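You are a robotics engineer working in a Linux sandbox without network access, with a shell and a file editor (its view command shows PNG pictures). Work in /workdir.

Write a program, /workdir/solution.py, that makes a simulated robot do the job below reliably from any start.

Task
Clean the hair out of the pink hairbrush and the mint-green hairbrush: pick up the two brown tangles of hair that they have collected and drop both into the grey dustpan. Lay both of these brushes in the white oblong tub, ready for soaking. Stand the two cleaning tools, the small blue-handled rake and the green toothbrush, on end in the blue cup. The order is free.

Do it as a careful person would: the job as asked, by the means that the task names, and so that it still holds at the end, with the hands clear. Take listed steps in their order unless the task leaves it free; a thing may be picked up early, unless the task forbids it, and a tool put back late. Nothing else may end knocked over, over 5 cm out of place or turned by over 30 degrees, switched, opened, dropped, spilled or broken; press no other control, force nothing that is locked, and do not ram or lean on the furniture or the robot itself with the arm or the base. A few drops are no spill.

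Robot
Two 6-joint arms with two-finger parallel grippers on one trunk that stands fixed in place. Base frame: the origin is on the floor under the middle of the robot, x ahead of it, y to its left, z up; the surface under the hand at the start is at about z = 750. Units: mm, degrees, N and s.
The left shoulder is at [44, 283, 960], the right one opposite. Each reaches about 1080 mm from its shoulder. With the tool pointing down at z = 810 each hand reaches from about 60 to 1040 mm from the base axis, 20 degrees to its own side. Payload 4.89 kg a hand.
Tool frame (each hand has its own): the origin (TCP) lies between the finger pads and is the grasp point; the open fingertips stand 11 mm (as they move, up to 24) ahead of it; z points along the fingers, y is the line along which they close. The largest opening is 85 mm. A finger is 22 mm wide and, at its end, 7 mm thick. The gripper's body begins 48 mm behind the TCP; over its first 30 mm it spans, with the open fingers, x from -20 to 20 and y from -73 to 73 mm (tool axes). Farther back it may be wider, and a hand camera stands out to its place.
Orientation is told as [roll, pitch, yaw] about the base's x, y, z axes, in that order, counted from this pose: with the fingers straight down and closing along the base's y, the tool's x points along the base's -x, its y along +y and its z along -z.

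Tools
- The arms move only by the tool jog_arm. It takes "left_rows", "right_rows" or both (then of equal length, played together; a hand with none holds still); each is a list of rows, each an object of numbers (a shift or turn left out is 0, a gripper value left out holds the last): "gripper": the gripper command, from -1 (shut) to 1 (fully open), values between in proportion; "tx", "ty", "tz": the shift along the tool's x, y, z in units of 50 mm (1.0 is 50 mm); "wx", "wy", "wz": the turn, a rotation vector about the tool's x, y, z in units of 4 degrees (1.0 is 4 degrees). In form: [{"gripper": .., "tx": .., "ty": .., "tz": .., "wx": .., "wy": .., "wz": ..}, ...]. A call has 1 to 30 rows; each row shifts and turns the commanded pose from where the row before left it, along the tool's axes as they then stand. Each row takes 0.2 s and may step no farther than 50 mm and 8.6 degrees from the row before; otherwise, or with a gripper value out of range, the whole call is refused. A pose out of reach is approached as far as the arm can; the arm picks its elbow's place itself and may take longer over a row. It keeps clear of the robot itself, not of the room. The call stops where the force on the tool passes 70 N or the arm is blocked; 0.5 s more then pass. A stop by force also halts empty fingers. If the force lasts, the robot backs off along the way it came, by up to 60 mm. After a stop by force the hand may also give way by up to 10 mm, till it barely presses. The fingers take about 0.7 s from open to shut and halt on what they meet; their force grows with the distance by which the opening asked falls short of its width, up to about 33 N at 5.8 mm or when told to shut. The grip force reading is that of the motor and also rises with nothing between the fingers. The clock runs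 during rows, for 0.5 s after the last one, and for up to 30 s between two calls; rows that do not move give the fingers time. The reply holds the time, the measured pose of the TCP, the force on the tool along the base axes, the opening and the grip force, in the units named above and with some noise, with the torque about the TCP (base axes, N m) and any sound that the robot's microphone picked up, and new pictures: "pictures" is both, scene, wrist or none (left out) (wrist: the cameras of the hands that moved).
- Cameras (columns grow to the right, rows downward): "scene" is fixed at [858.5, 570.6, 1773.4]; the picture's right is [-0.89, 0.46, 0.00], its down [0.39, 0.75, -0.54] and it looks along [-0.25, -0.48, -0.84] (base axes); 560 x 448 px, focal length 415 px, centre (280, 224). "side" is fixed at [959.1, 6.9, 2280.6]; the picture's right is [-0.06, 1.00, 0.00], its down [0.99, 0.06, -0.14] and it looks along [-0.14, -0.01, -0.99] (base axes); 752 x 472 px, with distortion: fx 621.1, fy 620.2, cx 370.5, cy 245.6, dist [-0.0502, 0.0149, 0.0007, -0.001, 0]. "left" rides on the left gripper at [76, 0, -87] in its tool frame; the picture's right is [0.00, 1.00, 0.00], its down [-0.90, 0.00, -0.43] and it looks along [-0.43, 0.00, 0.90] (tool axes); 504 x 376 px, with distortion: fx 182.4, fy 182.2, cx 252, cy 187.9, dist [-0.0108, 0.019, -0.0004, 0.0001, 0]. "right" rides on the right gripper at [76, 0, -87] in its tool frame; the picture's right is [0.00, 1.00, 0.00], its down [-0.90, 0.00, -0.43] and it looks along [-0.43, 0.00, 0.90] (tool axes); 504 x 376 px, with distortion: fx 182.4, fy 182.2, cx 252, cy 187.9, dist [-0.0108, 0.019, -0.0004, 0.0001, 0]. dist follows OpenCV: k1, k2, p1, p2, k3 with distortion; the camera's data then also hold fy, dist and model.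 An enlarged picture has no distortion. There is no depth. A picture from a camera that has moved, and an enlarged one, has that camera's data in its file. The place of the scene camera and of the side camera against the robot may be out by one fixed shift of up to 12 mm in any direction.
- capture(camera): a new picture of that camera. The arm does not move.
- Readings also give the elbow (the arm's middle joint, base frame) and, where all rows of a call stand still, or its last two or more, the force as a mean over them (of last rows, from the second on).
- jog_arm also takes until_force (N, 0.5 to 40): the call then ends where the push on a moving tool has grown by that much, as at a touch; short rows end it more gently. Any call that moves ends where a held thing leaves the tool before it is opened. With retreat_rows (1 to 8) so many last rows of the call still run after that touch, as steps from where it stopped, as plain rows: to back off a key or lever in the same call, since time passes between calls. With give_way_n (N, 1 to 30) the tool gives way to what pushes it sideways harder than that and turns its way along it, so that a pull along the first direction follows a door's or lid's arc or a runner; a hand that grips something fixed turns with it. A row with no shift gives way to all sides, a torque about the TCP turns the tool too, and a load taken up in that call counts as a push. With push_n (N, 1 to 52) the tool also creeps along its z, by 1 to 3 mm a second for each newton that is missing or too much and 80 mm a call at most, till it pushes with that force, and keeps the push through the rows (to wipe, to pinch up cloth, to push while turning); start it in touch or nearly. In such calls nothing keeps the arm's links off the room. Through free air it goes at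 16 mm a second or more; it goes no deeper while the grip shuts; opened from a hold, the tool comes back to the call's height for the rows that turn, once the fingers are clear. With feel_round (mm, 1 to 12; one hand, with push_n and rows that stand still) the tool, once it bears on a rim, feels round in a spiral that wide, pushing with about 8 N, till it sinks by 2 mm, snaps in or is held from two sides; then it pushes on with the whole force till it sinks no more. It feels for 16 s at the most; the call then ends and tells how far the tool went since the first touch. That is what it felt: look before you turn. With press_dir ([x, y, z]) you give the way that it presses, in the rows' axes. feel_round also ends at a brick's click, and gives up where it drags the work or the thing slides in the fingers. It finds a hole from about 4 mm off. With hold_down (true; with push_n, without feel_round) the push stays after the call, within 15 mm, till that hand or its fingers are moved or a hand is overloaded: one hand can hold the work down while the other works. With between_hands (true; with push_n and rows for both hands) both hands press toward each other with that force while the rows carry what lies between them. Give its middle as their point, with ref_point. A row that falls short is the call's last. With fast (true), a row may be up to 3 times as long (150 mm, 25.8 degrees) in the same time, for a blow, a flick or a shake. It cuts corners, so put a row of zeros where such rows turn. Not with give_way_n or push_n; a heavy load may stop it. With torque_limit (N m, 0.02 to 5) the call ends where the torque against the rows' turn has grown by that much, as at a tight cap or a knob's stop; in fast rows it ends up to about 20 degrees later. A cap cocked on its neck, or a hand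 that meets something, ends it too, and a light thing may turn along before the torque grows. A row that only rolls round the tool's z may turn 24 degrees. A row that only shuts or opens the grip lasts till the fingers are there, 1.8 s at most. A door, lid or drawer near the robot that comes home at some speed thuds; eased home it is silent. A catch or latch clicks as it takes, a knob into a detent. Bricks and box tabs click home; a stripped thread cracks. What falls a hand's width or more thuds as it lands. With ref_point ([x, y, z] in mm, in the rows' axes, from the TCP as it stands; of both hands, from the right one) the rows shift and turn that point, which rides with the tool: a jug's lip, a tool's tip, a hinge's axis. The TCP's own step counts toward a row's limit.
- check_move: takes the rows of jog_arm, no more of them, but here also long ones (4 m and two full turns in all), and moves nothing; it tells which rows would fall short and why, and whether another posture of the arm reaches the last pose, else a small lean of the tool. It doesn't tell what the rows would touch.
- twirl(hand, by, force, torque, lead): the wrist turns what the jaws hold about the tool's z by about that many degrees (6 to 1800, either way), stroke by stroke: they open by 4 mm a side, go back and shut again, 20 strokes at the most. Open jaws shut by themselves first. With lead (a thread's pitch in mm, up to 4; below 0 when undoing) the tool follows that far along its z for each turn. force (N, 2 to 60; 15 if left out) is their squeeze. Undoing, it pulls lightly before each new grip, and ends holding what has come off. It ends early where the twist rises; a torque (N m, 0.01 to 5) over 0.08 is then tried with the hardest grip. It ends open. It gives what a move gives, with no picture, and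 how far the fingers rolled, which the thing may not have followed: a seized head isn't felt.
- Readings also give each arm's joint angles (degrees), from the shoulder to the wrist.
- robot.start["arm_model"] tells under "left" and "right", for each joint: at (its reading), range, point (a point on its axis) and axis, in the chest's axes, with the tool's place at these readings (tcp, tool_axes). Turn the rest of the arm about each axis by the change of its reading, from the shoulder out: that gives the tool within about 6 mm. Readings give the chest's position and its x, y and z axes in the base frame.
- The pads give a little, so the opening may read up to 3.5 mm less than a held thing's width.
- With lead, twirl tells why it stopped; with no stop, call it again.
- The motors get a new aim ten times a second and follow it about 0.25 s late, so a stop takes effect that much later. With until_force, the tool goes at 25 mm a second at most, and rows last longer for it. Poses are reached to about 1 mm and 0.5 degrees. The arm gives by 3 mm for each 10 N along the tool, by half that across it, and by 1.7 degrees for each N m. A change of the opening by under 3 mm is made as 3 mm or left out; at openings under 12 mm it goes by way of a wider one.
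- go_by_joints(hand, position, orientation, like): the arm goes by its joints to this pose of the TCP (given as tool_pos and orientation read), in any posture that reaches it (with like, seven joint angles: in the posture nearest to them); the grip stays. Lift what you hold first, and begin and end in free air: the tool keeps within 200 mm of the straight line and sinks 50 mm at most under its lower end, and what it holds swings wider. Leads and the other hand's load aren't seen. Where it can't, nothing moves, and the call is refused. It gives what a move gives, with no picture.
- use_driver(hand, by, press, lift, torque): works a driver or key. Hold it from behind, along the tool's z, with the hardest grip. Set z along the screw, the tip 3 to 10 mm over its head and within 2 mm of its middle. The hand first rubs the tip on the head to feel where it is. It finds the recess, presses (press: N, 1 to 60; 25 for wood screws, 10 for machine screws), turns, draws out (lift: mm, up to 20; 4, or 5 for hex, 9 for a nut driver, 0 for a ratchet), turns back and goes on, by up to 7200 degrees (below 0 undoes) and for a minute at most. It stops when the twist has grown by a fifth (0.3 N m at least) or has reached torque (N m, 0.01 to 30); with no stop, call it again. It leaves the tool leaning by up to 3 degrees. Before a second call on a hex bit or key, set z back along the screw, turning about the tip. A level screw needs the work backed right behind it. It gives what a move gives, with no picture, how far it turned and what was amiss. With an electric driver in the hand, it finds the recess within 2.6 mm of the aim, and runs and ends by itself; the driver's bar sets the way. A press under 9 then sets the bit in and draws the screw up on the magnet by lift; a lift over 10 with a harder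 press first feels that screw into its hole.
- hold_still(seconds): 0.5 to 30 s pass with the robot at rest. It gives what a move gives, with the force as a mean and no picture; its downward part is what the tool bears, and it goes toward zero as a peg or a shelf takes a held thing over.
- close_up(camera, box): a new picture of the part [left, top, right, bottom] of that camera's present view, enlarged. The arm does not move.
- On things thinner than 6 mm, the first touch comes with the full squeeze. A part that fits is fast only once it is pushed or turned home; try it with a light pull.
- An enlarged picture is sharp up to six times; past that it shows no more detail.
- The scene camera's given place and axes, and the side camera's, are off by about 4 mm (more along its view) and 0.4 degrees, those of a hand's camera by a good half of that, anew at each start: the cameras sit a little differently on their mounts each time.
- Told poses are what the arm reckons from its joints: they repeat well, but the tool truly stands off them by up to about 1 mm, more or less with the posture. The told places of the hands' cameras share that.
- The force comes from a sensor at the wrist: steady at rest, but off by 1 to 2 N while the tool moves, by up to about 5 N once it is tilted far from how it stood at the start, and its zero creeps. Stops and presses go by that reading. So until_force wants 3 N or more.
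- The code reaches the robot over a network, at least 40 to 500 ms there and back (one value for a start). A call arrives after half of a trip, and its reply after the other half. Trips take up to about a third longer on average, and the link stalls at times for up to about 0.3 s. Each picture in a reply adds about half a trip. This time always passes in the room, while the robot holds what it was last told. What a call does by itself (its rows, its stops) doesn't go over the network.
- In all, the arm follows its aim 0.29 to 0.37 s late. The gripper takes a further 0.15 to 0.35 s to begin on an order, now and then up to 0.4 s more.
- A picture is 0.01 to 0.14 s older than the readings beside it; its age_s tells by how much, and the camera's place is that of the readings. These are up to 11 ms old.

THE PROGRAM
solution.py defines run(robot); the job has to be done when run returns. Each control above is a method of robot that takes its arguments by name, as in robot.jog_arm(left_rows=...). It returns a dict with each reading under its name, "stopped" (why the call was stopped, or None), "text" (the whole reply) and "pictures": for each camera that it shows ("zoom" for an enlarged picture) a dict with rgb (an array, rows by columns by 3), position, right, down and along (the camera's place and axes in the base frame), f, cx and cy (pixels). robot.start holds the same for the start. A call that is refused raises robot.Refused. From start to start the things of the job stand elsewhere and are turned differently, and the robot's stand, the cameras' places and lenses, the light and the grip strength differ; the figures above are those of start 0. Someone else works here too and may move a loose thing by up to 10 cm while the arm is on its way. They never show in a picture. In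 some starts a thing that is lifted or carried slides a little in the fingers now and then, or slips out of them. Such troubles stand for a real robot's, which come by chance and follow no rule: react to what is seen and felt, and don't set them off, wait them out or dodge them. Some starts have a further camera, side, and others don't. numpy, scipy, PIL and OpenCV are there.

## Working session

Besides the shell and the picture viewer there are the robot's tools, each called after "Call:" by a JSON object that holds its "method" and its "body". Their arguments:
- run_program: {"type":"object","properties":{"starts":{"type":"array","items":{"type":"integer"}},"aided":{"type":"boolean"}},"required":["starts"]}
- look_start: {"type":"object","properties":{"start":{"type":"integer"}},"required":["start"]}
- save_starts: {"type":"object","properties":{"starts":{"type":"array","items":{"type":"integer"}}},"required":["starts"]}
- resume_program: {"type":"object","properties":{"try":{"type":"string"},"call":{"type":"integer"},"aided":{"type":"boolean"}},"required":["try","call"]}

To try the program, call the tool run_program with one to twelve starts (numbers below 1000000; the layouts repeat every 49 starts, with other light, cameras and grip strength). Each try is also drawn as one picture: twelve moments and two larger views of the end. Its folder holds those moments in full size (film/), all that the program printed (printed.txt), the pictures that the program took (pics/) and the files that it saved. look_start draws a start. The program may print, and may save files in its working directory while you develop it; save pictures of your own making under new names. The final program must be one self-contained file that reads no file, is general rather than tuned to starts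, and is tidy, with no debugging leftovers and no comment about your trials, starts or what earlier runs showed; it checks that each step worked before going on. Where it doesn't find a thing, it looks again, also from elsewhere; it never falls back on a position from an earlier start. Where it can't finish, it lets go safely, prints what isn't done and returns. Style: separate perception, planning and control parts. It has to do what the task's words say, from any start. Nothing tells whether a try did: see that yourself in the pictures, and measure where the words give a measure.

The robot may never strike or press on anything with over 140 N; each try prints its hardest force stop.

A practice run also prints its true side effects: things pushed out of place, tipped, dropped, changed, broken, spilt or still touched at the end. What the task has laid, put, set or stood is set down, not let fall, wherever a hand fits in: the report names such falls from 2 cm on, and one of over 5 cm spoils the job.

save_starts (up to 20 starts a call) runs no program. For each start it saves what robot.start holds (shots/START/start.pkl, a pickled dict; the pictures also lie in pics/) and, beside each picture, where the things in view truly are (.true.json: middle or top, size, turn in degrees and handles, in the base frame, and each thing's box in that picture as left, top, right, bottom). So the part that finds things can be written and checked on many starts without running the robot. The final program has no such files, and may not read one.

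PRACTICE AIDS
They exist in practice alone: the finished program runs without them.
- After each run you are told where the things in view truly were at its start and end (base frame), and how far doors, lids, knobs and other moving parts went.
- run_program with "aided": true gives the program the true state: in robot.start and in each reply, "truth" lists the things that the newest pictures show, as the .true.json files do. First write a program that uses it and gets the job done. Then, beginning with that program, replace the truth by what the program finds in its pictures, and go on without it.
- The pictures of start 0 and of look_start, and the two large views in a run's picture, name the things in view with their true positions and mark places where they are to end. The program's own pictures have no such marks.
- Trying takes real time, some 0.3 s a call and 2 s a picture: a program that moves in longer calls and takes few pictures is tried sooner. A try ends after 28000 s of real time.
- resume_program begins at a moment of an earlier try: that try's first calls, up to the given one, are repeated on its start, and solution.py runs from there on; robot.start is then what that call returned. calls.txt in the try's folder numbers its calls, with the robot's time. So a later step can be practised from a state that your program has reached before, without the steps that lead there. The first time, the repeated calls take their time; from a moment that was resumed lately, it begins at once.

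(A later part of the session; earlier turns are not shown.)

```bash
cd /workdir && cat src/c_planning.py | sed -n 270,520p
```

```text
                            for offset in ((-70, 0), (-20, 80), (-20, -80))])
        ways = min(options, key=lambda option: sum(way.cost if way else 100 for way in option))
        return [way for way in ways if way]

    # ---- tangles

    def pinch(self, tangle, retry=0, hands=HANDS, last=None, beside=()):
        """The way to pinch a tangle right above what it rests on; each retry aims a little differently."""
        if tangle.support in BRUSHES:
            tools, costs = self._pinches_on_brush(tangle, retry)
            without = (TANGLE, tangle.support)
        else:
            tools, costs = self._pinches_on_level(tangle, retry)
            without = (TANGLE,)
        hands = [hand for hand in hands if self.drop(hand)]
        costs = costs + unlike(tools, last)
        return self._best(hands, approach(tools, 40, 55), costs, TANGLE_OPENING, without, beside=beside)

    def _pinches_on_brush(self, tangle, retry):
        """Fingertips at the bristles' ends, best shutting across the brush, a little beyond the hair's near side."""
        spin, pitch, roll = lattice(range(0, 360, 15), range(-20, 21, 5), (0, -6, 6, -12, 12)).T
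        heading = turn("z", yaw_of(self.scene.poses[tangle.support]) + spin)
        orientations = heading @ turn("y", pitch) @ turn("x", roll) @ DOWN
        point = np.r_[tangle.point[:2], TABLE + BRISTLE_HEIGHT - 2 - retry % 2]
        points = point + (2.5, -1.5, 6.0)[retry % 3] * heading[:, :3, 0] + 0.15 * np.abs(roll)[:, None] * UP
        costs = (0.7 * np.abs(pitch) + 1.5 * np.abs(roll) + 5 * (1 - np.cos(np.radians(spin)))
                 + 12 * np.abs(np.sin(np.radians(spin))))
        return moved(orientations, points - fingertip(10) * orientations[:, :3, 2]), costs

    @staticmethod
    def _pinches_on_level(tangle, retry):
        spin, pitch, aside = lattice(range(0, 360, 15), range(-30, 31, 10), (0, -6, 6)).T
        point = np.r_[tangle.point[:2], TABLE + FLOORS.get(tangle.support, 0) + 0.5]
        points = point + aside[:, None] * turn("z", spin)[:, :3, 0]
        variety = 20 * (retry > 0) * np.sin(np.radians(spin - 60 * retry)) ** 2
        return (tips_at(turn("z", spin) @ turn("y", pitch) @ DOWN, points, TANGLE_OPENING),
                0.7 * np.abs(pitch) + 3 * np.abs(aside) + variety)

    def hold(self, brush, last=None):
        """The way to hold a brush down by its handle so that the other hand can pinch its tangle, or None."""
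        tangle, options = self.scene.hair_on(brush), []
        for hand in hands_for(last):
            pinch = self.pinch(tangle, hands=[other_hand(hand)])
            if pinch is None:
                continue
            tools, costs = self._presses(brush, hand, lattice((-80, -60, -40, -15), [0], [13]), (0, -35, 35, -70, 70))
            apart = np.linalg.norm((spot(tools, 0, 0, -150) - tangle.point)[:, :2], axis=1)
            costs = costs + pinch.cost + 40 * ramp(apart, 220, 140) + unlike(tools, last)
            way = self._best([hand], approach(tools, 20, 85), costs, 0, (brush,), beside=[pinch.look, pinch.touch])
            if way and self.pinch(tangle, hands=[pinch.hand], beside=[way.look, way.touch]):
                options.append(way)
        return cheapest(options)

    def sidestep(self, way):
        """A single pose beside a way's first, with room under the hand for a brush's head."""
        asides = np.array([50, -50, 30, -30])
        tools = way.look @ flat(0, asides, 0 * asides, 0)
        head = lattice(range(-30, 31, 15), range(-30, 31, 15), (30, 55))
        return self._best([way.hand], approach(tools, 0, 0), 50 - np.abs(asides), 0, (TANGLE,), head)

    def drop(self, hand, last=None):
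        """The way to let a tangle go just above a free part of the dustpan's floor."""
        points = carry(self.scene.poses[DUSTPAN], lattice([45], (-45, 0, 45), [PAN_FLOOR + 20]))
        taken = sum(100 * ramp(np.linalg.norm(points - tangle.point, axis=1), 90, 20) for tangle in self.scene.tangles)
        which, spin, pitch = lattice(range(3), range(0, 360, 15), (0, -15, 15)).T
        which = which.astype(int)
        tools = tips_at(turn("z", spin) @ turn("y", pitch) @ DOWN, points[which], TANGLE_OPENING)
        costs = (taken + np.array([0, 20, 0]))[which] + 0.5 * np.abs(pitch) + unlike(tools, last)
        return self._best([hand], approach(tools, 70, 70), costs, TANGLE_OPENING, (TANGLE,))

    # ---- brushes and tools

    def goal(self, name):
        return self._tub_goal(name) if name in BRUSHES else self._cup_goal(name)

    def _tub_goal(self, name):
        """Poses along a free side of the tub, rolled so that the hand leans off the wall; else on what is in it."""
        tub, axis = self.scene.poses[TUB], ROD[name].height
        side, offset, roll, yaw = lattice((-1, 1), (33, 37, 27), (10, 15, 20, 26), (0, 180)).T
        poses = (tub @ flat(0, side * offset, 0 * side, TUB_FLOOR + axis + 2 + 0.4 * roll)
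                 @ turn("x", side * roll) @ turn("z", yaw) @ shift(0, 0, -axis))
        room = distance_to(self.obstacles(HANDS[0], (name, TUB, TANGLE)), carry(poses, skin(name)))
        if room.max() < 8:
            poses = moved(poses, 24 * UP)
        return Goal(TUB, poses, 0.3 * roll + 0.8 * np.abs(offset - 33), 95, 50)

    def _cup_goal(self, name):
        """Upright poses on the cup's floor, on the side that a tool already there leaves free."""
        foot = spot(self.scene.poses[CUP], 0, 0, CUP_FLOOR + 3)
        for other in self.scene.standing.values():
            if other is not None:
                foot = foot + 13 * unit(other[:3, 0] * (1, 1, 0)) + 8 * UP
        heading, lean = lattice(range(0, 360, 10), (0, 6, -6)).T
        poses = (shift(foot) @ turn("z", heading) @ turn("y", 90 - lean)
                 @ shift(-ROD[name].half_length, 0, -ROD[name].height))
        return Goal(CUP, poses, np.abs(lean), 135 if self.scene.standing else 115, 80)

    @staticmethod
    def table_goal(pose):
        return Goal(None, moved(pose, 2 * UP)[None], np.zeros(1), 40, 55)

    def release(self, load, goal, last=None):
        """The way to bring a held rod to one of the goal's poses."""
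        name, held, grasp = load
        tools = goal.poses @ inverse(held)
        ways = approach(tools, goal.rise, goal.back)
        costs = goal.costs + unlike(tools, last)
        without = (name, TANGLE, CUP_BERTH) if goal.vessel == CUP else (name, TANGLE)
        if goal.vessel:
            ways, costs = self._looking_past_load(ways, costs, goal.vessel)
        opening = grasp.opening - GRASP_SLACK + (11 if name in BRUSHES else 26)
        return self._best([grasp.hand], ways, costs, opening, without, carry(held, skin(name)))

    @staticmethod
    def _looking_past_load(ways, costs, vessel):
        """The ways, each with several first poses from which the vessel is seen beside the load."""
        above = ways[:, 1]
        if vessel == CUP:
            looks = [(above @ shift(0, aside, -40) @ turn("y", 22), 0) for aside in (50, -50)]
        else:
            uphill = above[:, :3, 1] * np.sign(above[:, 2:3, 1])
            looks = [(moved(ways[:, 0], aside * uphill), cost) for aside, cost in ((100, 0), (50, 15), (0, 30))]
        return (np.concatenate([np.concatenate([look[:, None], ways[:, 1:]], axis=1) for look, _ in looks]),
                np.concatenate([costs + cost for _, cost in looks]))

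    def _grasps(self, name, pose, hand, for_cup, last=None):
        """All the ways to grasp a rod at this pose with this hand, cheapest first."""
        boxes, found = self.obstacles(hand, (name, TANGLE)), []
        for opening, grasps, costs in rod_grasps(name, for_cup):
            ways = approach(pose @ grasps, 25, 80)
            costs = costs + self._strain(hand, ways) + unlike(ways[:, 2], last)
            usable = np.isfinite(costs)
            if usable.any():
                costs[usable] += self._crowding(hand, ways[usable], opening, boxes)
            found += [Way(hand, *way, way[-1], opening, cost) for way, cost in zip(ways, costs) if np.isfinite(cost)]
        return sorted(found, key=lambda way: way.cost)

    def _transfer(self, name, pose, grasps, goal):
        """The first of the grasps from which the rod can be brought to the goal, or None."""
        for grasp in grasps[:8]:
            release = self.release(Load(name, inverse(grasp.touch) @ pose, grasp), goal)
            if release:
                return grasp._replace(cost=grasp.cost + release.cost)
        return None

    def grasp(self, name, goal, last=None, pose=None):
        """The way to grasp a rod so that the same hand can bring it to the goal, or None."""
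        pose = self.scene.poses[name] if pose is None else pose
        return cheapest(self._transfer(name, pose, self._grasps(name, pose, hand, goal.vessel == CUP, last), goal)
                        for hand in hands_for(last))

    def free_places(self, name):
        """Level poses for a rod on the open counter, with a cost for the nearness of other things."""
        poses = flat(*lattice(range(300, 951, 40), range(-280, 321, 40), range(0, 360, 30)).T)
        points = carry(poses, lattice(np.linspace(-1, 1, 9) * ROD[name].half_length, [0], [10]))
        boxes = [box for other, pose in self.scene.poses.items() if other != name
                 for box in boxes_at(pose, BOXES[other] + FOOTPRINTS.get(other, []))]
        boxes += [box for (x, y, _), _ in self.scene.tangles for box in boxes_at(flat(x, y), [(-20, 20, -20, 20, 20)])]
        room = distance_to(boxes, points, enough=110.0)
        seam = np.abs((spot(poses, -25, 0, 0) - self.scene.counter[:3, 3]) @ self.scene.counter[:3, 0])
        usable = self.scene.on_counter(points, 60).all(axis=1) & (room > 45) & (seam > 50)
        return poses[usable], 20 * ramp(room[usable], 110, 45)

    def relay(self, name, goal):
        """A place to lay a rod that can't go to its goal in one grasp, and from which it can; or None."""
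        pose = self.scene.poses[name]
        grasps = {hand: self._grasps(name, pose, hand, False) for hand in HANDS}
        places, costs = self.free_places(name)
        costs = costs + gap(places, pose) / 60 + twist(places, pose) / 30
        first, last = np.full((2, len(places)), np.inf)
        _, regrasps, regrasp_costs = next(rod_grasps(name, goal.vessel == CUP))
        for hand in HANDS:
            for grasp in grasps[hand][:2]:
                ways = approach(places @ inverse(pose) @ grasp.touch, 40, 55)
                first = np.minimum(first, grasp.cost + self._strain(hand, ways))
            for regrasp in regrasps[np.argsort(regrasp_costs)[:3]]:
                onward = self._strain(hand, approach(goal.poses @ regrasp, goal.rise, goal.back)).min()
                last = np.minimum(last, onward + self._strain(hand, approach(places @ regrasp, 25, 80)))
        costs = costs + first + last
        for index in np.argsort(costs)[:min(120, np.isfinite(costs).sum())]:
            stop = self.table_goal(places[index])
            if (any(self._transfer(name, pose, grasps[hand][:2], stop) for hand in HANDS)
                    and self.grasp(name, goal, pose=places[index])):
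                return stop
        return None

    def drag(self, name, last=None):
        """The way to press shut fingertips on a rod and to draw it nearer, or None."""
        tops = [(-50, 0, 13), (-65, 0, 13), (-82, 0, 13), (60, 0, 27), (85, 0, 27)]
        options = []
        for hand in hands_for(last):
            tools, costs = self._presses(name, hand, tops if name in BRUSHES else [(10, 0, 10)], [0])
            for pull, pull_cost in self._pulls(name, hand)[:3]:
                ways = np.concatenate([approach(tools, 20, 85), moved(tools, pull)[:, None]], axis=1)
                options.append(self._best([hand], ways, costs + pull_cost + unlike(tools, last), 0, (name,)))
        return cheapest(options)

    def _presses(self, name, hand, tops, swerves):
        """Tool poses, with costs, whose shut fingertips rest on one of these points of a rod."""
        pose = self.scene.poses[name]
        which, swerve, tilt, spin = lattice(range(len(tops)), swerves, range(0, 56, 5), (0, -90, 90, -160, 160)).T
        heading = turn("z", self.arms[hand].bearing(pose[:3, 3]) + swerve)
        orientations = heading @ turn("y", -tilt) @ turn("z", spin) @ DOWN
        lowest = -np.clip(orientations[:, 2, :2] / 0.25, -1, 1) * (11, 7)
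        tips = np.einsum("nij,nj->ni", orientations[:, :3, :3], np.c_[lowest, np.full(len(lowest), fingertip(0))])
        return moved(orientations, carry(pose, tops)[which.astype(int)] - tips), 3 * which + 0.4 * tilt

    def _pulls(self, name, hand):
        """Level pulls toward the robot along which a rod meets nothing, cheapest first."""
        pose = self.scene.poses[name]
        heading, length = lattice(range(120, 241, 15), (130, 100, 70, 45)).T
        pulls = turn("z", heading)[:, :3, 0] * length[:, None]
        swept = np.concatenate([carry(pose, skin(name)) + share * pulls[:, None] for share in (0.3, 0.65, 1)], axis=1)
        room = distance_to(self.obstacles(hand, (name, TANGLE)), swept)
        usable = (room > 5) & self.scene.on_counter(swept, 40).all(axis=1)
        costs = 25 * ramp(room, 40, 5) + 0.2 * pulls[:, :2] @ unit(pose[:2, 3])
        return [(pulls[i], costs[i]) for i in np.argsort(costs) if usable[i]]


def spread_out(points):
    """Places on the table under these points, leaving out unknown ones and those close to an earlier one."""
    places = []
    for point in points:
        if point is not None and all(np.linalg.norm(point[:2] - place[:2]) > 80 for place in places):
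            places.append(np.r_[point[:2], TABLE])
    return places


def other_hand(hand):
    return HANDS[hand == "left"]


def cheapest(ways):
    return min((way for way in ways if way), key=lambda way: way.cost, default=None)


def hands_for(last):
    """A second plan keeps to the hand of the first."""
    return [last.hand] if last else HANDS


def unlike(tools, last):
    """A cost that makes a second plan keep to the tool's orientation of the first."""
    return np.minimum(twist(tools, last.touch), 40) if last else 0.0
```

```bash
cd /workdir && cat src/d_control.py | sed -n 1,270p
```

```text
# =============================================================================
# Control
# =============================================================================

class Setback(Exception):
    """A step didn't work; the scene has to be looked at again."""


class NoWay(Setback):
    """A step can't be begun as things stand."""


class Hands:
    """The robot's calls, in terms of poses."""

    def __init__(self, robot):
        self.robot = robot
        self.reading = robot.start
        self.camera_errors = {hand: camera_error(robot.start["pictures"][hand], self.tool(hand)) for hand in HANDS}

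    def tool(self, hand):
        pose = shift(self.reading[hand + "_tool_pos"])
        pose[:3, :3] = Rotation.from_euler("xyz", self.reading[hand + "_orientation"], degrees=True).as_matrix()
        return pose @ DOWN

    def opening(self, hand):
        return self.reading[hand + "_gripper_width"]

    def _jog(self, hand, rows, **options):
        for first in range(0, len(rows), 30):
            self.reading = self.robot.jog_arm(**{hand + "_rows": rows[first:first + 30]}, **options)
            if self.reading["stopped"]:
                break
        return self.reading["stopped"]

    def follow(self, hand, poses, step=46.0, opening=None, **options):
        """Move through the poses in even rows of at most `step` mm; return why it stopped, if it did."""
        poses = np.concatenate([self.tool(hand)[None], poses])
        effort = np.maximum(gap(poses[1:], poses[:-1]) / step, twist(poses[1:], poses[:-1]) / 8.0)
        effort = np.r_[0, np.cumsum(effort + 1e-6)]
        marks = np.linspace(0, effort[-1], int(np.ceil(effort[-1])) + 1)
        points = np.column_stack([np.interp(marks, effort, column) for column in poses[:, :3, 3].T])
        turns = Slerp(effort, Rotation.from_matrix(poses[:, :3, :3]))(marks)
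        shifts = turns[:-1].inv().apply(np.diff(points, axis=0)) / 50
        spins = (turns[:-1].inv() * turns[1:]).as_rotvec(degrees=True) / 4
        rows = [dict(zip(("tx", "ty", "tz", "wx", "wy", "wz"), row)) for row in np.hstack([shifts, spins]).tolist()]
        if opening is not None:
            rows[0]["gripper"] = self._command(opening)
        return self._jog(hand, rows, **options)

    def press_along(self, hand, pull):
        """Press lightly straight down while moving by `pull`, and keep on pressing."""
        tool = self.tool(hand)
        press = {"push_n": 6, "press_dir": (-tool[2, :3]).tolist(), "hold_down": True}
        self._jog(hand, [{"tz": 0}] * 3, **press)
        if np.any(pull):
            self.follow(hand, [moved(self.tool(hand), pull)], step=8, **press)

    def set_opening(self, hand, opening):
        self._jog(hand, [{"gripper": self._command(opening)}])
        return self.opening(hand)

    @staticmethod
    def _command(opening):
        return float(np.clip(opening / 42.5 - 1, -1, 1))

    def look(self, hand, box=None):
        """The view of a hand's camera: all of it, or a part enlarged."""
        if box is None:
            picture = self.robot.capture(camera=hand)["pictures"][hand]
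        else:
            picture = self.robot.close_up(camera=hand, box=[int(side) for side in box])["pictures"]["zoom"]
        tool = self.tool(hand)
        position = picture["position"] - tool[:3, :3] @ self.camera_errors[hand]
        return View({**picture, "position": position}, tool, self.opening(hand))

    def look_past_fingers(self, hand):
        rows, columns = self.robot.start["pictures"][hand]["rgb"].shape[:2]
        return self.look(hand, (0.22 * columns, 0, 0.78 * columns, 0.56 * rows))

    def look_closely(self, hand, view, point, radius):
        """An enlargement of the part of the hand's present view round a point."""
        size = np.array(view.rays.shape[1::-1])
        half = np.clip(radius * view.focal[0] / ((point - view.position) @ view.axes[2]) / size[1], 0.085, 0.4) * size
        middle = np.clip(view.project(point), half, size - half)
        return self.look(hand, (*(middle - half), *(middle + half)))


class Job:
    """The steps of the job, each with its checks."""

    ROUNDS = 16
    TRIES = 7

    def __init__(self, robot):
        self.hands = Hands(robot)
        self.scene = Scene()
        self.planner = Planner(robot.start, self.scene)
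        self.troubles = (Setback, robot.Refused)
        self.failures = Counter()
        self.put_off = Counter()
        self.in_doubt = set()
        self.last_seen = {}
        self.load = None
        self.way_in = None
        self.holding = None

    def run(self):
        """Work through what a survey shows to be undone, until one shows nothing; return what is left."""
        self.attempt("survey", self.survey)
        for _ in range(self.ROUNDS):
            if self.next_step() is None:
                break
            for _ in (TANGLE,) + RODS:
                name = self.next_step()
                step = self.clear_hair if name == TANGLE else functools.partial(self.put_away, name)
                if name is None or not self.attempt(name, step):
                    break
                self.put_off.clear()
            self.attempt("survey", self.survey)
        for hand in HANDS:
            self.attempt("parking", functools.partial(self.park, hand))
        return self.undone()

    def next_step(self):
        """The first thing undone that can be worked on; a brush waits till it is clean."""
        steps = [name for name in self.undone() if self.failures[name] < self.TRIES and not self.scene.hair_on(name)]
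        return min(steps, key=lambda name: self.put_off[name], default=None)

    def undone(self):
        scene = self.scene
        hair = [TANGLE] if scene.loose_tangles() or len(scene.tangles) < TANGLES else []
        return hair + [name for name in RODS if not scene.is_home(name) or name in self.in_doubt]

    def attempt(self, name, step):
        """Try a step; tell whether it worked."""
        try:
            step()
        except self.troubles as trouble:
            print(f"{name}: {trouble}")
            self.failures[name] += 1
            self.put_off[name] += isinstance(trouble, NoWay) and name in self.in_doubt
            self.in_doubt.add(name)
            self.let_go_safely()
            return False
        self.in_doubt.discard(name)
        return True

    def failure_at(self, hand, pose, reason):
        """A setback that lies with the pose that was chosen, so that another is preferred next time."""
        self.planner.failed_poses[hand].append(pose)
        return Setback(reason)

    def let_go_safely(self):
        """After a setback: back out, and put what is still held back where it was, or else straight down."""
        for remedy in (self.withdraw, self.put_back, self.lower_and_open, self.stop_holding):
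            try:
                remedy()
            except self.troubles as trouble:
                print(f"letting go: {trouble}")
        self.load = self.way_in = self.holding = None

    def put_back(self):
        if self.load:
            way = self.load.way
            self.travel(way.hand, way.look)
            self.hover(way)
            self.feel(way.hand, way.touch)
            self.let_go(way)
            self.withdraw()

    def lower_and_open(self):
        if self.load:
            tool = self.hands.tool(self.load.way.hand)
            self.way_in = way = self.load.way._replace(look=tool, above=tool)
            self.feel(way.hand, moved(tool, (TABLE - tool[2, 3]) * UP))
            self.let_go(way)
            self.withdraw()

    # ---- moving

    def move(self, hand, poses, **options):
        """Move through the poses; a stop that wasn't asked for, or the loss of the load, is a setback."""
        stopped = self.hands.follow(hand, poses, **options)
        self.check_grip(stopped)
        if stopped and "until_force" not in options:
            raise Setback(stopped)

    def check_grip(self, stopped=None):
        if self.load:
            name, hand = self.load.name, self.load.way.hand
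            self.last_seen[name] = self.hands.tool(hand)[:3, 3]
            if "left the tool" in (stopped or "") if name == TANGLE else self.hands.opening(hand) < 2.5:
                self.load = None
                raise Setback("it is not in the fingers")

    def travel(self, hand, pose, opening=None):
        """Go through free air, with whatever the hand holds."""
        load = carry(self.load.pose, skin(self.load.name)) if self.holds_rod(hand) else None
        width = max(self.hands.opening(hand), opening or 0)
        path = self.planner.path(hand, self.hands.tool(hand), pose, width, load, self.hands.tool(other_hand(hand)))
        if path is None:
            raise self.failure_at(hand, pose, "no free path")
        self.move(hand, path, opening=opening)

    def park(self, hand):
        if gap(self.hands.tool(hand), PARKED[hand]) > 20:
            self.travel(hand, PARKED[hand], OPEN)

    def hover(self, way):
        self.way_in = way
        self.move(way.hand, [way.look, way.above], step=20, opening=None if self.load else way.opening)

    def feel(self, hand, pose, slack=np.inf):
        """Move slowly to a pose, stopping at a touch; it is a setback to stay short by more than the slack."""
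        self.move(hand, [pose], step=4.8, until_force=4.0)
        if gap(self.hands.tool(hand), pose) > slack:
            raise self.failure_at(hand, pose, "the hand was stopped short")

    def press_on(self, name, plan):
        """Press the shut fingertips on a rod and go to the way's end; return the way, or None if there is none."""
        way = self.home_in(functools.partial(plan, name), lambda _, view: self.refind(name, view),
                           lambda view: self.scene.is_unmoved(view, name))
        if way:
            self.feel(way.hand, moved(way.touch, -6 * UP), 18)
            pull = way.end[:3, 3] - way.touch[:3, 3]
            self.way_in = way._replace(above=moved(way.above, pull), look=moved(way.look, pull))
            self.hands.press_along(way.hand, pull)
        return way

    def let_go(self, way):
        self.load = None
        self.hands.set_opening(way.hand, way.opening)

    def withdraw(self):
        """Go back out along the way by which a hand has come down."""
        way = self.way_in
        if way:
            below = self.hands.tool(way.hand)[2, 3] < way.above[2, 3]
            self.move(way.hand, [way.above, way.look] if below else [way.look], step=15)
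            self.way_in = None

    def home_in(self, plan, update, mark):
        """Look and plan until the plan holds still, and come to hover; return the way, or None if there is none.

        `plan(last way)` makes a way, `update(hand, view)` renews the beliefs that it rests on, and
        `mark(view)` tells whether they still hold when the hand has come close.
        """
        way, before = plan(None), None
        for _ in range(6):
            if way is None:
                return None
            hand = way.hand
            update(hand, self.look_from(way))
            tool, way = self.hands.tool(hand), plan(way)
            if way and gap(way.look, tool) < 25 and twist(way.look, tool) < 25:
                self.hover(way)
                load = self.load
                if mark(self.look(hand)) and load is self.load or before and gap(before.touch, way.touch) < 4:
                    return way
                before = way
                self.withdraw()
        raise self.failure_at(hand, self.hands.tool(hand), "the plan keeps changing")

    # ---- looking

    def look(self, hand):
        """The view of a hand's camera, less the rod that the hand holds; a slide of that rod is noted."""
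        view = self.hands.look(hand)
```

```bash
cd /workdir && cat src/d_control.py | sed -n 270,530p
```

```text
        view = self.hands.look(hand)
        if not self.holds_rod(hand):
            return view
        tool = self.hands.tool(hand)
        pose = slid_pose(view, self.load.name, tool, self.load.pose)
        if pose is not None:
            self.load = self.load._replace(pose=pose)
        return view.without(self.load.name, tool @ self.load.pose)

    def look_from(self, way):
        if not self.holding:
            self.park(other_hand(way.hand))
        self.travel(way.hand, way.look, None if self.load else OPEN)
        return self.look(way.hand)

    def look_round(self, point, distance, radius):
        """Enlarged views of a place from several sides."""
        return [self.hands.look_closely(way.hand, self.look_from(way), point, radius)
                for way in self.planner.viewpoints(point, distance)]

    def survey(self):
        """Find everything from high up, then look from close by for what is missing or in doubt."""
        views = []
        aside = (0, 60, -60)[sum(self.failures.values()) % 3]
        for hand in sorted(HANDS, key=lambda each: self.hands.tool(each)[2, 3]):
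            for pose in sorted(SURVEY_POSES[hand], key=lambda each: gap(each, self.hands.tool(hand))):
                self.travel(hand, moved(pose, (0, aside, 0)), OPEN)
                views.append(self.hands.look_past_fingers(hand))
        scene = self.scene
        self.last_seen.update({name: pose[:3, 3] for name, pose in scene.poses.items()})
        scene.survey(views)
        for name in VESSELS + RODS:
            if name in self.in_doubt or name not in scene.poses and name not in scene.standing:
                self.search(name, views)
        if TANGLE in self.in_doubt or len(scene.tangles) < TANGLES:
            self.search_tangles()

    def search(self, name, overview):
        """Look for a thing where the overview best suggests it, where it last was, and in the cup."""
        hint = self.scene.poses.pop(name, None)
        if hint is None:
            hint = best_of(locate([view], name) for view in overview).pose
        for place in spread_out([hint[:3, 3], self.last_seen.get(name)]):
            views = self.look_round(place, 260, 230)
            if views and self.scene.find_anyhow(views, name, place):
                return
        if name in TOOLS and CUP in self.scene.poses:
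            self.look_into_cup()

    def search_tangles(self):
        scene = self.scene
        seen = spread_out([tangle.point for tangle in scene.loose_tangles()])
        likely = [spot(scene.poses[name], 50, 0, 0) for name in BRUSHES + (DUSTPAN, TUB) if name in scene.poses]
        for index, place in enumerate(spread_out(seen + [self.last_seen.get(TANGLE)] + likely)):
            if index < len(seen) or len(scene.tangles) < TANGLES:
                scene.find_tangles(self.look_round(place, 200, 170), near=place)

    def look_into_cup(self):
        views = self.look_round(spot(self.scene.poses[CUP], 0, 0, CUP_HEIGHT), 210, 130)
        if not views:
            raise Setback("no way to look into the cup")
        self.refind(CUP, *views)
        self.scene.find_standing(views)

    def refind(self, name, *views):
        if not self.scene.find(views, name, near=self.scene.poses[name]):
            raise Setback(f"the {name} is no longer where it was")

    def need(self, *names):
        for name in names:
            if name not in self.scene.poses:
                raise NoWay(f"the {name} was not found")

    # ---- hair

    def clear_hair(self):
        self.need(DUSTPAN)
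        for _ in range(10):
            loose = self.scene.loose_tangles()
            if loose and not any(self.work_on(tangle) for tangle in loose):
                raise NoWay("there is no way to pinch it")
        if TANGLE in self.undone():
            raise NoWay("not both are seen in the dustpan")

    def work_on(self, tangle):
        """Bring a tangle to the dustpan, or its brush within reach of both hands; tell whether there was a way."""
        brush = tangle.support
        if brush in BRUSHES:
            self.holding, self.way_in = self.press_on(brush, self.planner.hold), None
            tangle = self.scene.hair_on(brush) or tangle
            awkward = np.linalg.norm(tangle.point[:2]) > 820 or not self.planner.pinch(tangle)
            if not self.holding and awkward and self.draw_nearer(brush):
                return True
        taken = self.pinch(tangle)
        self.stop_holding()
        if taken:
            self.drop_in_dustpan()
        return taken

    def stop_holding(self):
        way, self.holding = self.holding, None
        if way:
            self.move(way.hand, [way.above, way.look], step=15)

    def pinch(self, tangle):
        """Take a tangle in the fingers; tell whether there was a way to it."""
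        holding = self.holding
        hands, beside = ([other_hand(holding.hand)], [holding.look, holding.touch]) if holding else (HANDS, [])

        def plan(last):
            return self.planner.pinch(tangle, self.failures[TANGLE], [last.hand] if last else hands, last, beside)

        def update(_, view):
            nonlocal tangle
            if tangle.support in BRUSHES and not holding:
                self.refind(tangle.support, view)
            seen = self.scene.find_tangles([view], near=tangle.point)
            seen = [each for each in seen if not self.scene.within(DUSTPAN, [each.point])]
            if not seen:
                raise Setback("it is no longer where it was")
            tangle = min(seen, key=lambda each: np.linalg.norm(each.point - tangle.point))

        way = self.home_in(plan, update, lambda view: hair_at(view, tangle.point, 8))
        if way is None:
            return False
        self.feel(way.hand, way.touch, 8)
        if self.hands.set_opening(way.hand, 0) > 6:
            self.let_go(way)
            raise Setback("the fingers met more than hair")
        self.load = Load(TANGLE, None, way)
        self.scene.tangles = [each for each in self.scene.tangles if each is not tangle]
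        self.withdraw()
        view = self.look(way.hand)
        if hair_at(view, tangle.point, 20) and not hair_at(view, spot(way.look, 0, 0, fingertip(0)), 12):
            self.load = None
            raise Setback("it stayed behind")
        if tangle.support in BRUSHES and not holding and not self.still_lies(tangle.support, way, view):
            raise Setback("the brush came up with the hair")
        return True

    def still_lies(self, brush, way, view):
        """Whether a brush has stayed on the table: it is where it was, or it doesn't follow a step aside."""
        if self.scene.is_unmoved(view, brush):
            return True
        aside = self.planner.sidestep(way)
        if aside is None or not self.scene.find([view], brush, self.scene.poses[brush]):
            return False
        self.move(way.hand, [aside.look], step=15)
        return self.scene.is_unmoved(self.look(way.hand), brush)

    def drop_in_dustpan(self):
        hand = self.load.way.hand
        way = self.home_in(functools.partial(self.planner.drop, hand), lambda _, view: self.refind(DUSTPAN, view),
                           lambda view: self.scene.is_unmoved(view, DUSTPAN))
        if way is None:
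            raise Setback("no way to the dustpan")
        self.feel(hand, way.touch)
        self.let_go(way)
        self.withdraw()
        before = len(self.scene.tangles)
        self.scene.find_tangles([self.look(hand)], near=way.touch[:3, 3], radius=60)
        if len(self.scene.tangles) <= before:
            raise Setback("it is not seen in the dustpan")

    # ---- brushes and tools

    def holds_rod(self, hand):
        return self.load is not None and self.load.way.hand == hand and self.load.name != TANGLE

    def put_away(self, name):
        self.need(TUB if name in BRUSHES else CUP)
        for _ in range(7):
            goal = self.planner.goal(name)
            # A brush that came into the tub by a mishap is laid there anew, if the hand can get at it.
            if self.scene.is_home(name) and not (name in self.in_doubt and name in BRUSHES
                                                 and self.planner.grasp(name, goal)):
                return
            self.need(name)
            if not self.planner.grasp(name, goal):
                goal = self.planner.relay(name, goal)
            if goal is None:
                if not self.draw_nearer(name):
                    raise NoWay("there is no way to take it")
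            elif self.pick_up(name, goal):
                self.put_down(goal)
                self.in_doubt.discard(name)
        raise Setback("it doesn't get to its place")

    def draw_nearer(self, name):
        """Slide a rod toward the robot under the shut fingertips; tell whether there was a way to."""
        way = self.press_on(name, self.planner.drag)
        if way is None:
            return False
        before = self.scene.poses[name]
        self.scene.place(name, moved(before, way.end[:3, 3] - way.touch[:3, 3]))
        self.withdraw()
        self.hands.set_opening(way.hand, OPEN)
        self.refind(name, self.look(way.hand))
        if gap(self.scene.poses[name], before) < 15:
            raise self.failure_at(way.hand, way.touch, f"the {name} didn't come along")
        return True

    def pick_up(self, name, goal):
        """Take a rod so that it can be brought to the goal; tell whether there was a way to it."""
        def update(hand, view):
            self.refind(name, view)
            if name == RAKE:
                self.refind(name, self.hands.look_closely(hand, view, spot(self.scene.poses[name], -21, 0, 6), 95))

        way = self.home_in(functools.partial(self.planner.grasp, name, goal), update,
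                           lambda view: self.scene.is_unmoved(view, name))
        if way is None:
            return False
        self.feel(way.hand, way.touch, 6)
        self.hands.set_opening(way.hand, 0)
        self.load = Load(name, inverse(self.hands.tool(way.hand)) @ self.scene.poses.pop(name), way)
        self.withdraw()
        return True

    def put_down(self, goal):
        name, vessel = self.load.name, goal.vessel

        def update(_, view):
            nonlocal goal
            if vessel:
                self.refind(vessel, view)
                goal = self.planner.goal(name)

        way = self.home_in(lambda last: self.planner.release(self.load, goal, last), update,
                           lambda view: not vessel or self.scene.is_unmoved(view, vessel))
        if way is None:
            raise Setback("no way to put it down")
        self.feel(way.hand, way.touch, 14)
        if vessel == CUP:
            self.leave_in_cup(name, way)
            return
        laid = self.hands.tool(way.hand) @ self.load.pose
        self.let_go(way)
        self.scene.poses[name] = flat(*laid[:2, 3], yaw_of(laid))
        self.withdraw()
        self.hands.set_opening(way.hand, OPEN)
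        self.refind(name, self.look(way.hand))

    def leave_in_cup(self, name, way):
        """Let a tool go in the cup, back out from beside it, and see that it stands there."""
        if not self.scene.is_seen(self.look(way.hand), CUP, self.scene.poses[CUP], 0.5):
            raise Setback("the cup has moved")
        self.let_go(way)
        self.scene.standing[name] = None
        back = self.hands.tool(way.hand) @ shift(0, 0, -110)
        self.way_in = way._replace(above=back, look=back)
        self.withdraw()
        self.look_into_cup()
        if name not in self.scene.standing:
            raise Setback("it is not seen in the cup")


def run(robot):
    undone = Job(robot).run()
    print("Not done: " + ", ".join(undone) if undone else "The job is done.")
```

```bash
cd /workdir/dev && cat sh.py lg.sh && ls ../runs | tail -14 && ls ../runs/016_start13 ../runs/016_start13/film && grep -n "standing\|PRINT" ../runs/016_start13/log.txt | head -40
```

```text
#!/usr/bin/env python3
# sh.py cols run:i,j,k ...
import sys;sys.path.insert(0,'/workdir/dev')
from common import *
ims=[]
for a in sys.argv[2:]:
    r,ix=a.split(':');S=pickle.load(open(f'/workdir/runs/{r}/shots.pkl','rb'))
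    for i in ix.split(','):
        im=np.ascontiguousarray(S[int(i)]['rgb']).astype(np.float32); im=np.clip(255*(im/np.percentile(im,99.5))**0.75,0,255).astype(np.uint8)
        cv2.putText(im,f'{r} {i}',(4,14),0,0.5,(255,255,0),1); ims.append(im)
if os.path.exists('/workdir/viz/s.png'): os.remove('/workdir/viz/s.png')
sheet(ims,int(sys.argv[1]),'/workdir/viz/s.png',min(1,1600/(504*int(sys.argv[1]))))
#!/bin/bash
# usage: lg.sh run from to
awk -v a=$2 -v b=$3 '$1>=a && $1<=b' /workdir/runs/$1/log.txt | grep -v " survey \|/park\|survey/" | sed -E 's/^ *([0-9.]+) +[0-9]+ +/\1 /; s/hairbrush//; s/the commanded pose is now the measured one//; s/ jog / /; s/, / /g; s/\/home_in//' | cut -c1-${4:-190}
014_start0
015_start4
016_start0
016_start1
016_start10
016_start13
016_start15
016_start19
016_start23
016_start29
016_start3
016_start4
016_start5
016_start8
../runs/016_start13:
calls.txt
film
film.png
log.txt
pics
printed.txt
shots.pkl
solution.py

../runs/016_start13/film:
00_0s.png
01_40s.png
02_62s.png
03_90s.png
04_118s.png
05_157s.png
06_205s.png
07_244s.png
08_307s.png
09_383s.png
10_464s.png
11_567s.png
83: 120.6  373 PRINT hair tangle: it stayed behind
253: 363.5  976       standing {'rake': 8}
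308: 437.3 1139       standing {'rake': -11}
309: 437.3 1139 PRINT toothbrush: it is not seen in the cup
394: 539.3 1365       standing {'rake': 4, 'toothbrush': -71}
413: 566.9 1413 PRINT The job is done.
```

```bash
cd /workdir/dev && cat tail.py 2>/dev/null | head -120; cat build.sh
```

```text
# ---------------- development harness ----------------
import pickle, time, sys, traceback
_N={PINK:PINK,MINT:MINT,RAKE:'brush-cleaning rake',TOOTHBRUSH:'old toothbrush',TUB:'soaking tub',DUSTPAN:'dustpan',CUP:'plastic cup'}
_L=[];_S=[];_T={};_J=[None];_t0=time.time()
def _log(*a):
    j=_J[0]; _L.append('%6.1f %4.0f '%(j.hands.reading['t'] if j else 0,time.time()-_t0)+' '.join(str(x) for x in a))
_print=print
def print(*a): _log('PRINT',*a); _print(str(a[0])[:160])
def _stack(): return '/'.join(f.name for f in traceback.extract_stack() if f.name in('survey','pinch','drop_in_dustpan','draw_nearer','pick_up','put_down','leave_in_cup','let_go_safely','home_in','park','feel','withdraw','hover','search','press_on','stop_holding','search_tangles','look_into_cup'))
def _short(t): return (t.get('centre',t.get('top')),t.get('yaw'),t.get('tilt'))
class _Spy:
    def __init__(s,r): s._r=r; s.start=r.start; s.Refused=r.Refused; s.n=0
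    def __getattr__(s,name):
        def call(**kw):
            r=getattr(s._r,name)(**kw); s.n+=1; j=_J[0]
            if name in('capture','close_up'):
                p=dict(list(r['pictures'].values())[0]);h=kw['camera']
                p.update(cam=h,truth=r.get('truth'),tag=_stack(),call=s.n,load=(j.load.way.hand,j.load.name,j.load.pose) if j.load else None,poses=dict(j.scene.poses),counter=j.scene.counter)
                if h in HANDS: p.update(tool=j.hands.tool(h),opening=j.hands.opening(h))
                p['rgb']=np.asarray(p['rgb'],np.uint8); _S.append(p)
                _log('#%d'%s.n,name,h,p['tag'],'shot',len(_S)-1)
                for t in r.get('truth') or []:
                    o=_T.get(t['name'])
                    if 'top' in t and o: t=dict(t,centre=t['top'][:2]+[787.])
                    if o and np.abs(np.subtract(_short(o)[0],_short(t)[0]))[:2 if 'tub' in t['name'] else 3].max()>2: _log('      TRUTH',t['name'],_short(t))
                    _T[t['name']]=t
            else:
                h='left' if 'left_rows' in kw else 'right'; rows=kw.get(h+'_rows',[])
                _log('#%d'%s.n,name[:3],h[0],len(rows),_stack(),r[h+'_tool_pos'],[round(x) for x in r[h+'_orientation']],'w',r[h+'_gripper_width'],'F',r[h+'_wrist_force'],r['stopped'] or '',*[(k,v) for k,v in r.items() if 'sound' in k or 'heard' in k or 'micro' in k])
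            return r
        return call
def _err(name,pose):
    t=_T.get(_N[name])
    if not t: return ''
    c=_short(t)[0]; d=inverse(flat(c[0],c[1],0 if name==CUP else t['yaw']+180*(name==TOOTHBRUSH)))@pose; per={TUB:180,CUP:1e-9}.get(name,360)
    return 'err %.1f %.1f %.1f'%(d[0,3],d[1,3],(yaw_of(d)+per/2)%per-per/2)
_locate=locate
def locate(views,name,*a,**k):
    f=_locate(views,name,*a,**k); pose,score=f
    if sys._getframe(1).f_code.co_name!='is_unmoved': _log('      locate',name,pose[:3,3].round(),round(yaw_of(pose)),'score %.2f'%score,_err(name,pose))
    return f
_lp=locate_propped
def locate_propped(views,name,*a,**k):
    f=_lp(views,name,*a,**k); pose,score=f; _log('      propped',name,pose[:3,3].round(),round(yaw_of(pose)),'pitch %d'%np.degrees(np.arcsin(-pose[2,0])),'score %.2f'%score,_err(name,pose)); return f
_fih=slid_pose
def slid_pose(view,name,tool,held,*a):
    pose=_fih(view,name,tool,held,*a)
    if pose is None: return pose
    d=inverse(held)@pose; t=_T.get(_N[name])
    e='' if not t else 'tilt true %d fit %d'%(t['tilt'],np.degrees(np.arccos((tool@pose)[2,2])))
    _log('      SLID',name,d[:3,3].round(1),'pitch %.1f'%np.degrees(np.arctan2(d[0,2],d[0,0])),e); return pose
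_ft=Scene.find_tangles
def _ft2(s,*a,**k):
    f=_ft(s,*a,**k); _log('      tangles',[(t.point.round().astype(int).tolist(),*t[1:]) for t in f],'true',[np.int_(_T[n]['centre']).tolist() for n in _T if 'tangle' in n]); return f
Scene.find_tangles=_ft2
_ji=Job.__init__
def _ji2(s,r): _ji(s,r); _J[0]=s; _log('camera',{h:e.round(1).tolist() for h,e in s.hands.camera_errors.items()})
Job.__init__=_ji2
_run=run
def run(robot):
    try: _run(_Spy(robot))
    except BaseException: _log(traceback.format_exc()); raise
    finally:
        open('log.txt','w').write('\n'.join(_L)+'\n'); pickle.dump(_S,open('shots.pkl','wb'))
_sl=Scene.is_unmoved
def _sl2(s,v,n):
    r=_sl(s,v,n)
    if not r: _log('      MOVED',n)
    return r
Scene.is_unmoved=_sl2
_fs=Scene.find_standing
def _fs2(s,v):
    _fs(s,v); _log('      standing',{n:round(yaw_of(p)) for n,p in s.standing.items()})
Scene.find_standing=_fs2
#!/bin/bash
cd /workdir; cat src/[a-z]_*.py > solution.py
for f in "$@"; do cat dev/$f.py >> solution.py; done
python3 -c "import ast;ast.parse(open('solution.py').read())"; date
```

```bash
cd /workdir/dev && ./lg.sh 016_start13 335 445 170; python3 sh.py 3 016_start13:81,82,83,84,85,86
```

```text
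336.4 #164 r 7 pick_up/withdraw [564.3 235.5 876.2] [0 28 -46] w 18.0 F [0.7 0.2 0.0] 
338.5 #165 r 14 put_down [890.5 -286.7 1009.2] [0 -40 0] w 18.0 F [-0.4 0.9 0.2] 
343.0 #166 capture right put_down shot 67
343.0 TRUTH brush-cleaning rake ([889.0 -287.0 954.0] -178.0 68)
343.0 locate cup [ 947. -241.  750.] 6 score 1.05 err 0.6 -1.1 -0.0
343.0 #167 r 4 put_down/hover [925.9 -242.2 989.3] [0 -62 0] w 18.0 F [-1.0 1.0 0.4] 
346.1 #168 capture right put_down shot 68
346.1 TRUTH brush-cleaning rake ([946.0 -242.0 937.0] -85.0 90)
346.1 #169 r 25 put_down/feel [927.0 -242.1 872.1] [-1 -62 1] w 18.0 F [-0.6 1.2 0.9] 
352.3 #170 capture right put_down/leave_in_cup shot 69
352.3 TRUTH brush-cleaning rake ([947.0 -242.0 820.0] -82.0 90)
352.3 #171 r 1 put_down/leave_in_cup [926.9 -242.1 872.2] [-1 -62 1] w 43.5 F [-0.3 1.1 1.0] 
354.3 #172 r 8 put_down/leave_in_cup/withdraw [829.4 -242.8 923.9] [-1 -62 1] w 43.5 F [-1.2 1.2 0.6] 
356.7 #173 r 6 put_down/leave_in_cup/look_into_cup [940.1 -242.0 1071.0] [0 -20 12] w 85.3 F [0.3 -0.1 0.2] 
358.7 #174 capture right put_down/leave_in_cup/look_into_cup shot 70
358.7 TRUTH brush-cleaning rake ([937.0 -241.0 808.0] 6.0 113)
358.7 #175 close_up right put_down/leave_in_cup/look_into_cup shot 71
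358.7 #176 r 3 put_down/leave_in_cup/look_into_cup [879.2 -173.4 1054.3] [0 -20 11] w 85.3 F [-0.1 0.3 -0.1] 
360.6 #177 capture right put_down/leave_in_cup/look_into_cup shot 72
360.6 #178 close_up right put_down/leave_in_cup/look_into_cup shot 73
360.6 #179 r 4 put_down/leave_in_cup/look_into_cup [911.1 -328.9 1054.3] [0 -20 12] w 85.3 F [-0.3 0.9 0.5] 
363.5 #180 capture right put_down/leave_in_cup/look_into_cup shot 74
363.5 #181 close_up right put_down/leave_in_cup/look_into_cup shot 75
363.5 locate cup [ 946. -240.  750.] 8 score 1.00 err 0.2 0.4 -0.0
363.5 standing {'rake': 8}
369.1 #183 l 14 pick_up [648.5 162.1 877.6] [0 0 22] w 85.3 F [0.1 0.1 -0.7] 
372.7 #184 capture left pick_up shot 76
372.7 locate toothbrush [667. 166. 750.] -158 score 0.86 err 0.0 -1.2 0.0
372.7 #185 l 5 pick_up/hover [651.1 159.8 799.1] [0 0 22] w 35.7 F [0.3 0.1 -0.8] 
375.2 #186 capture left pick_up shot 77
375.2 #187 l 6 pick_up/feel [650.1 159.8 773.5] [0 0 22] w 35.7 F [-0.4 -0.2 -0.9] 
377.8 #188 l 1 pick_up [650.1 159.4 774.2] [0 0 22] w 14.3 F [1.5 -0.5 1.2] 
379.1 #189 l 7 pick_up/withdraw [649.7 159.6 877.9] [0 0 22] w 14.3 F [0.2 1.0 -1.3] 
381.3 #190 l 7 put_down [604.5 168.2 870.8] [0 0 -30] w 14.3 F [-0.1 0.2 -0.2] 
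383.4 #191 capture left put_down shot 78
383.4 TRUTH old toothbrush ([620.0 160.0 855.0] -30.0 2)
383.4 #192 l 3 put_down/hover [604.8 169.4 816.2] [0 0 -30] w 14.3 F [0.3 0.7 0.1] 
385.2 #193 capture left put_down shot 79
385.2 TRUTH old toothbrush ([620.0 161.0 800.0] -30.0 3)
385.2 #194 l 9 put_down/feel [604.8 168.3 776.8] [0 0 -30] w 14.3 F [0.2 -0.3 -0.2] 
388.1 #195 l 1 put_down [604.9 168.3 776.8] [0 0 -30] w 38.8 F [-0.1 0.7 -0.4] 
389.4 #196 l 7 put_down/withdraw [603.8 169.2 871.5] [0 -1 -30] w 38.8 F [0.6 0.2 -0.9] 
391.6 #197 l 1 put_down [603.7 169.2 871.4] [0 -1 -30] w 85.3 F [0.3 0.3 -0.7] 
393.7 #198 capture left put_down shot 80
393.7 TRUTH old toothbrush ([620.0 159.0 758.0] -30.0 11)
393.7 locate toothbrush [620. 160. 750.] 150 score 0.91 err 0.2 -0.8 -0.4
398.0 #200 r 19 pick_up [655.1 140.5 880.0] [0 28 -30] w 85.3 F [-0.1 -0.2 0.2] 
402.6 #201 capture right pick_up shot 81
402.6 locate toothbrush [620. 161. 750.] 150 score 0.97 err 0.4 -1.7 -0.5
402.6 #202 r 5 pick_up/hover [634.1 152.8 800.7] [0 28 -30] w 32.3 F [0.9 -0.2 0.5] 
405.1 #203 capture right pick_up shot 82
405.1 #204 r 6 pick_up/feel [633.1 153.1 775.7] [0 28 -30] w 32.3 F [0.8 -0.1 0.4] 
407.7 #205 r 1 pick_up [633.0 152.9 776.7] [0 28 -30] w 10.9 F [0.0 -0.6 2.9] 
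409.4 #206 r 7 pick_up/withdraw [654.7 140.8 876.3] [0 28 -30] w 10.9 F [0.4 -0.4 -0.5] 
411.6 #207 r 11 put_down [891.8 -199.2 1030.1] [0 -39 10] w 10.9 F [-0.8 0.2 0.1] 
415.4 #208 capture right put_down shot 83
415.4 TRUTH old toothbrush ([903.0 -198.0 1010.0] 9.0 68)
415.4 locate cup [ 945. -239.  750.] 5 score 0.98 err -0.7 0.8 -0.0
415.4 #209 r 4 put_down/hover [936.0 -241.7 1012.2] [0 -62 10] w 10.9 F [-1.8 0.7 0.8] 
417.7 #210 capture right put_down shot 84
417.7 TRUTH old toothbrush ([954.0 -239.0 998.0] -121.0 90)
417.7 #211 r 29 put_down/feel [936.0 -241.8 877.8] [0 -62 10] w 10.9 F [-1.1 0.8 0.8] 
425.0 #212 capture right put_down/leave_in_cup shot 85
425.0 TRUTH old toothbrush ([954.0 -239.0 864.0] -111.0 90)
425.0 #213 r 1 put_down/leave_in_cup [936.0 -241.8 877.8] [0 -62 10] w 36.7 F [-1.3 0.6 1.3] 
427.0 #214 r 8 put_down/leave_in_cup/withdraw [840.2 -258.4 931.2] [0 -62 10] w 36.7 F [-0.8 1.0 0.9] 
429.4 #215 r 6 put_down/leave_in_cup/look_into_cup [939.8 -241.1 1070.2] [0 -20 11] w 85.3 F [-0.8 0.4 0.4]  ('heard' 'thud')
432.3 #216 capture right put_down/leave_in_cup/look_into_cup shot 86
432.3 TRUTH old toothbrush ([872.0 -286.0 757.0] 59.0 84)
432.3 #217 close_up right put_down/leave_in_cup/look_into_cup shot 87
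432.3 #218 r 3 put_down/leave_in_cup/look_into_cup [877.1 -171.7 1054.7] [0 -20 12] w 85.3 F [0.1 0.7 -0.1] 
434.3 #219 capture right put_down/leave_in_cup/look_into_cup shot 88
434.3 #220 close_up right put_down/leave_in_cup/look_into_cup shot 89
434.3 #221 r 4 put_down/leave_in_cup/look_into_cup [909.6 -326.8 1054.0] [0 -20 12] w 85.3 F [-0.2 0.0 0.3] 
437.3 #222 capture right put_down/leave_in_cup/look_into_cup shot 90
437.3 #223 close_up right put_down/leave_in_cup/look_into_cup shot 91
437.3 locate cup [ 947. -239.  750.] 4 score 1.01 err -0.1 0.8 0.0
437.3 standing {'rake': -11}
437.3 PRINT toothbrush: it is not seen in the cup
```

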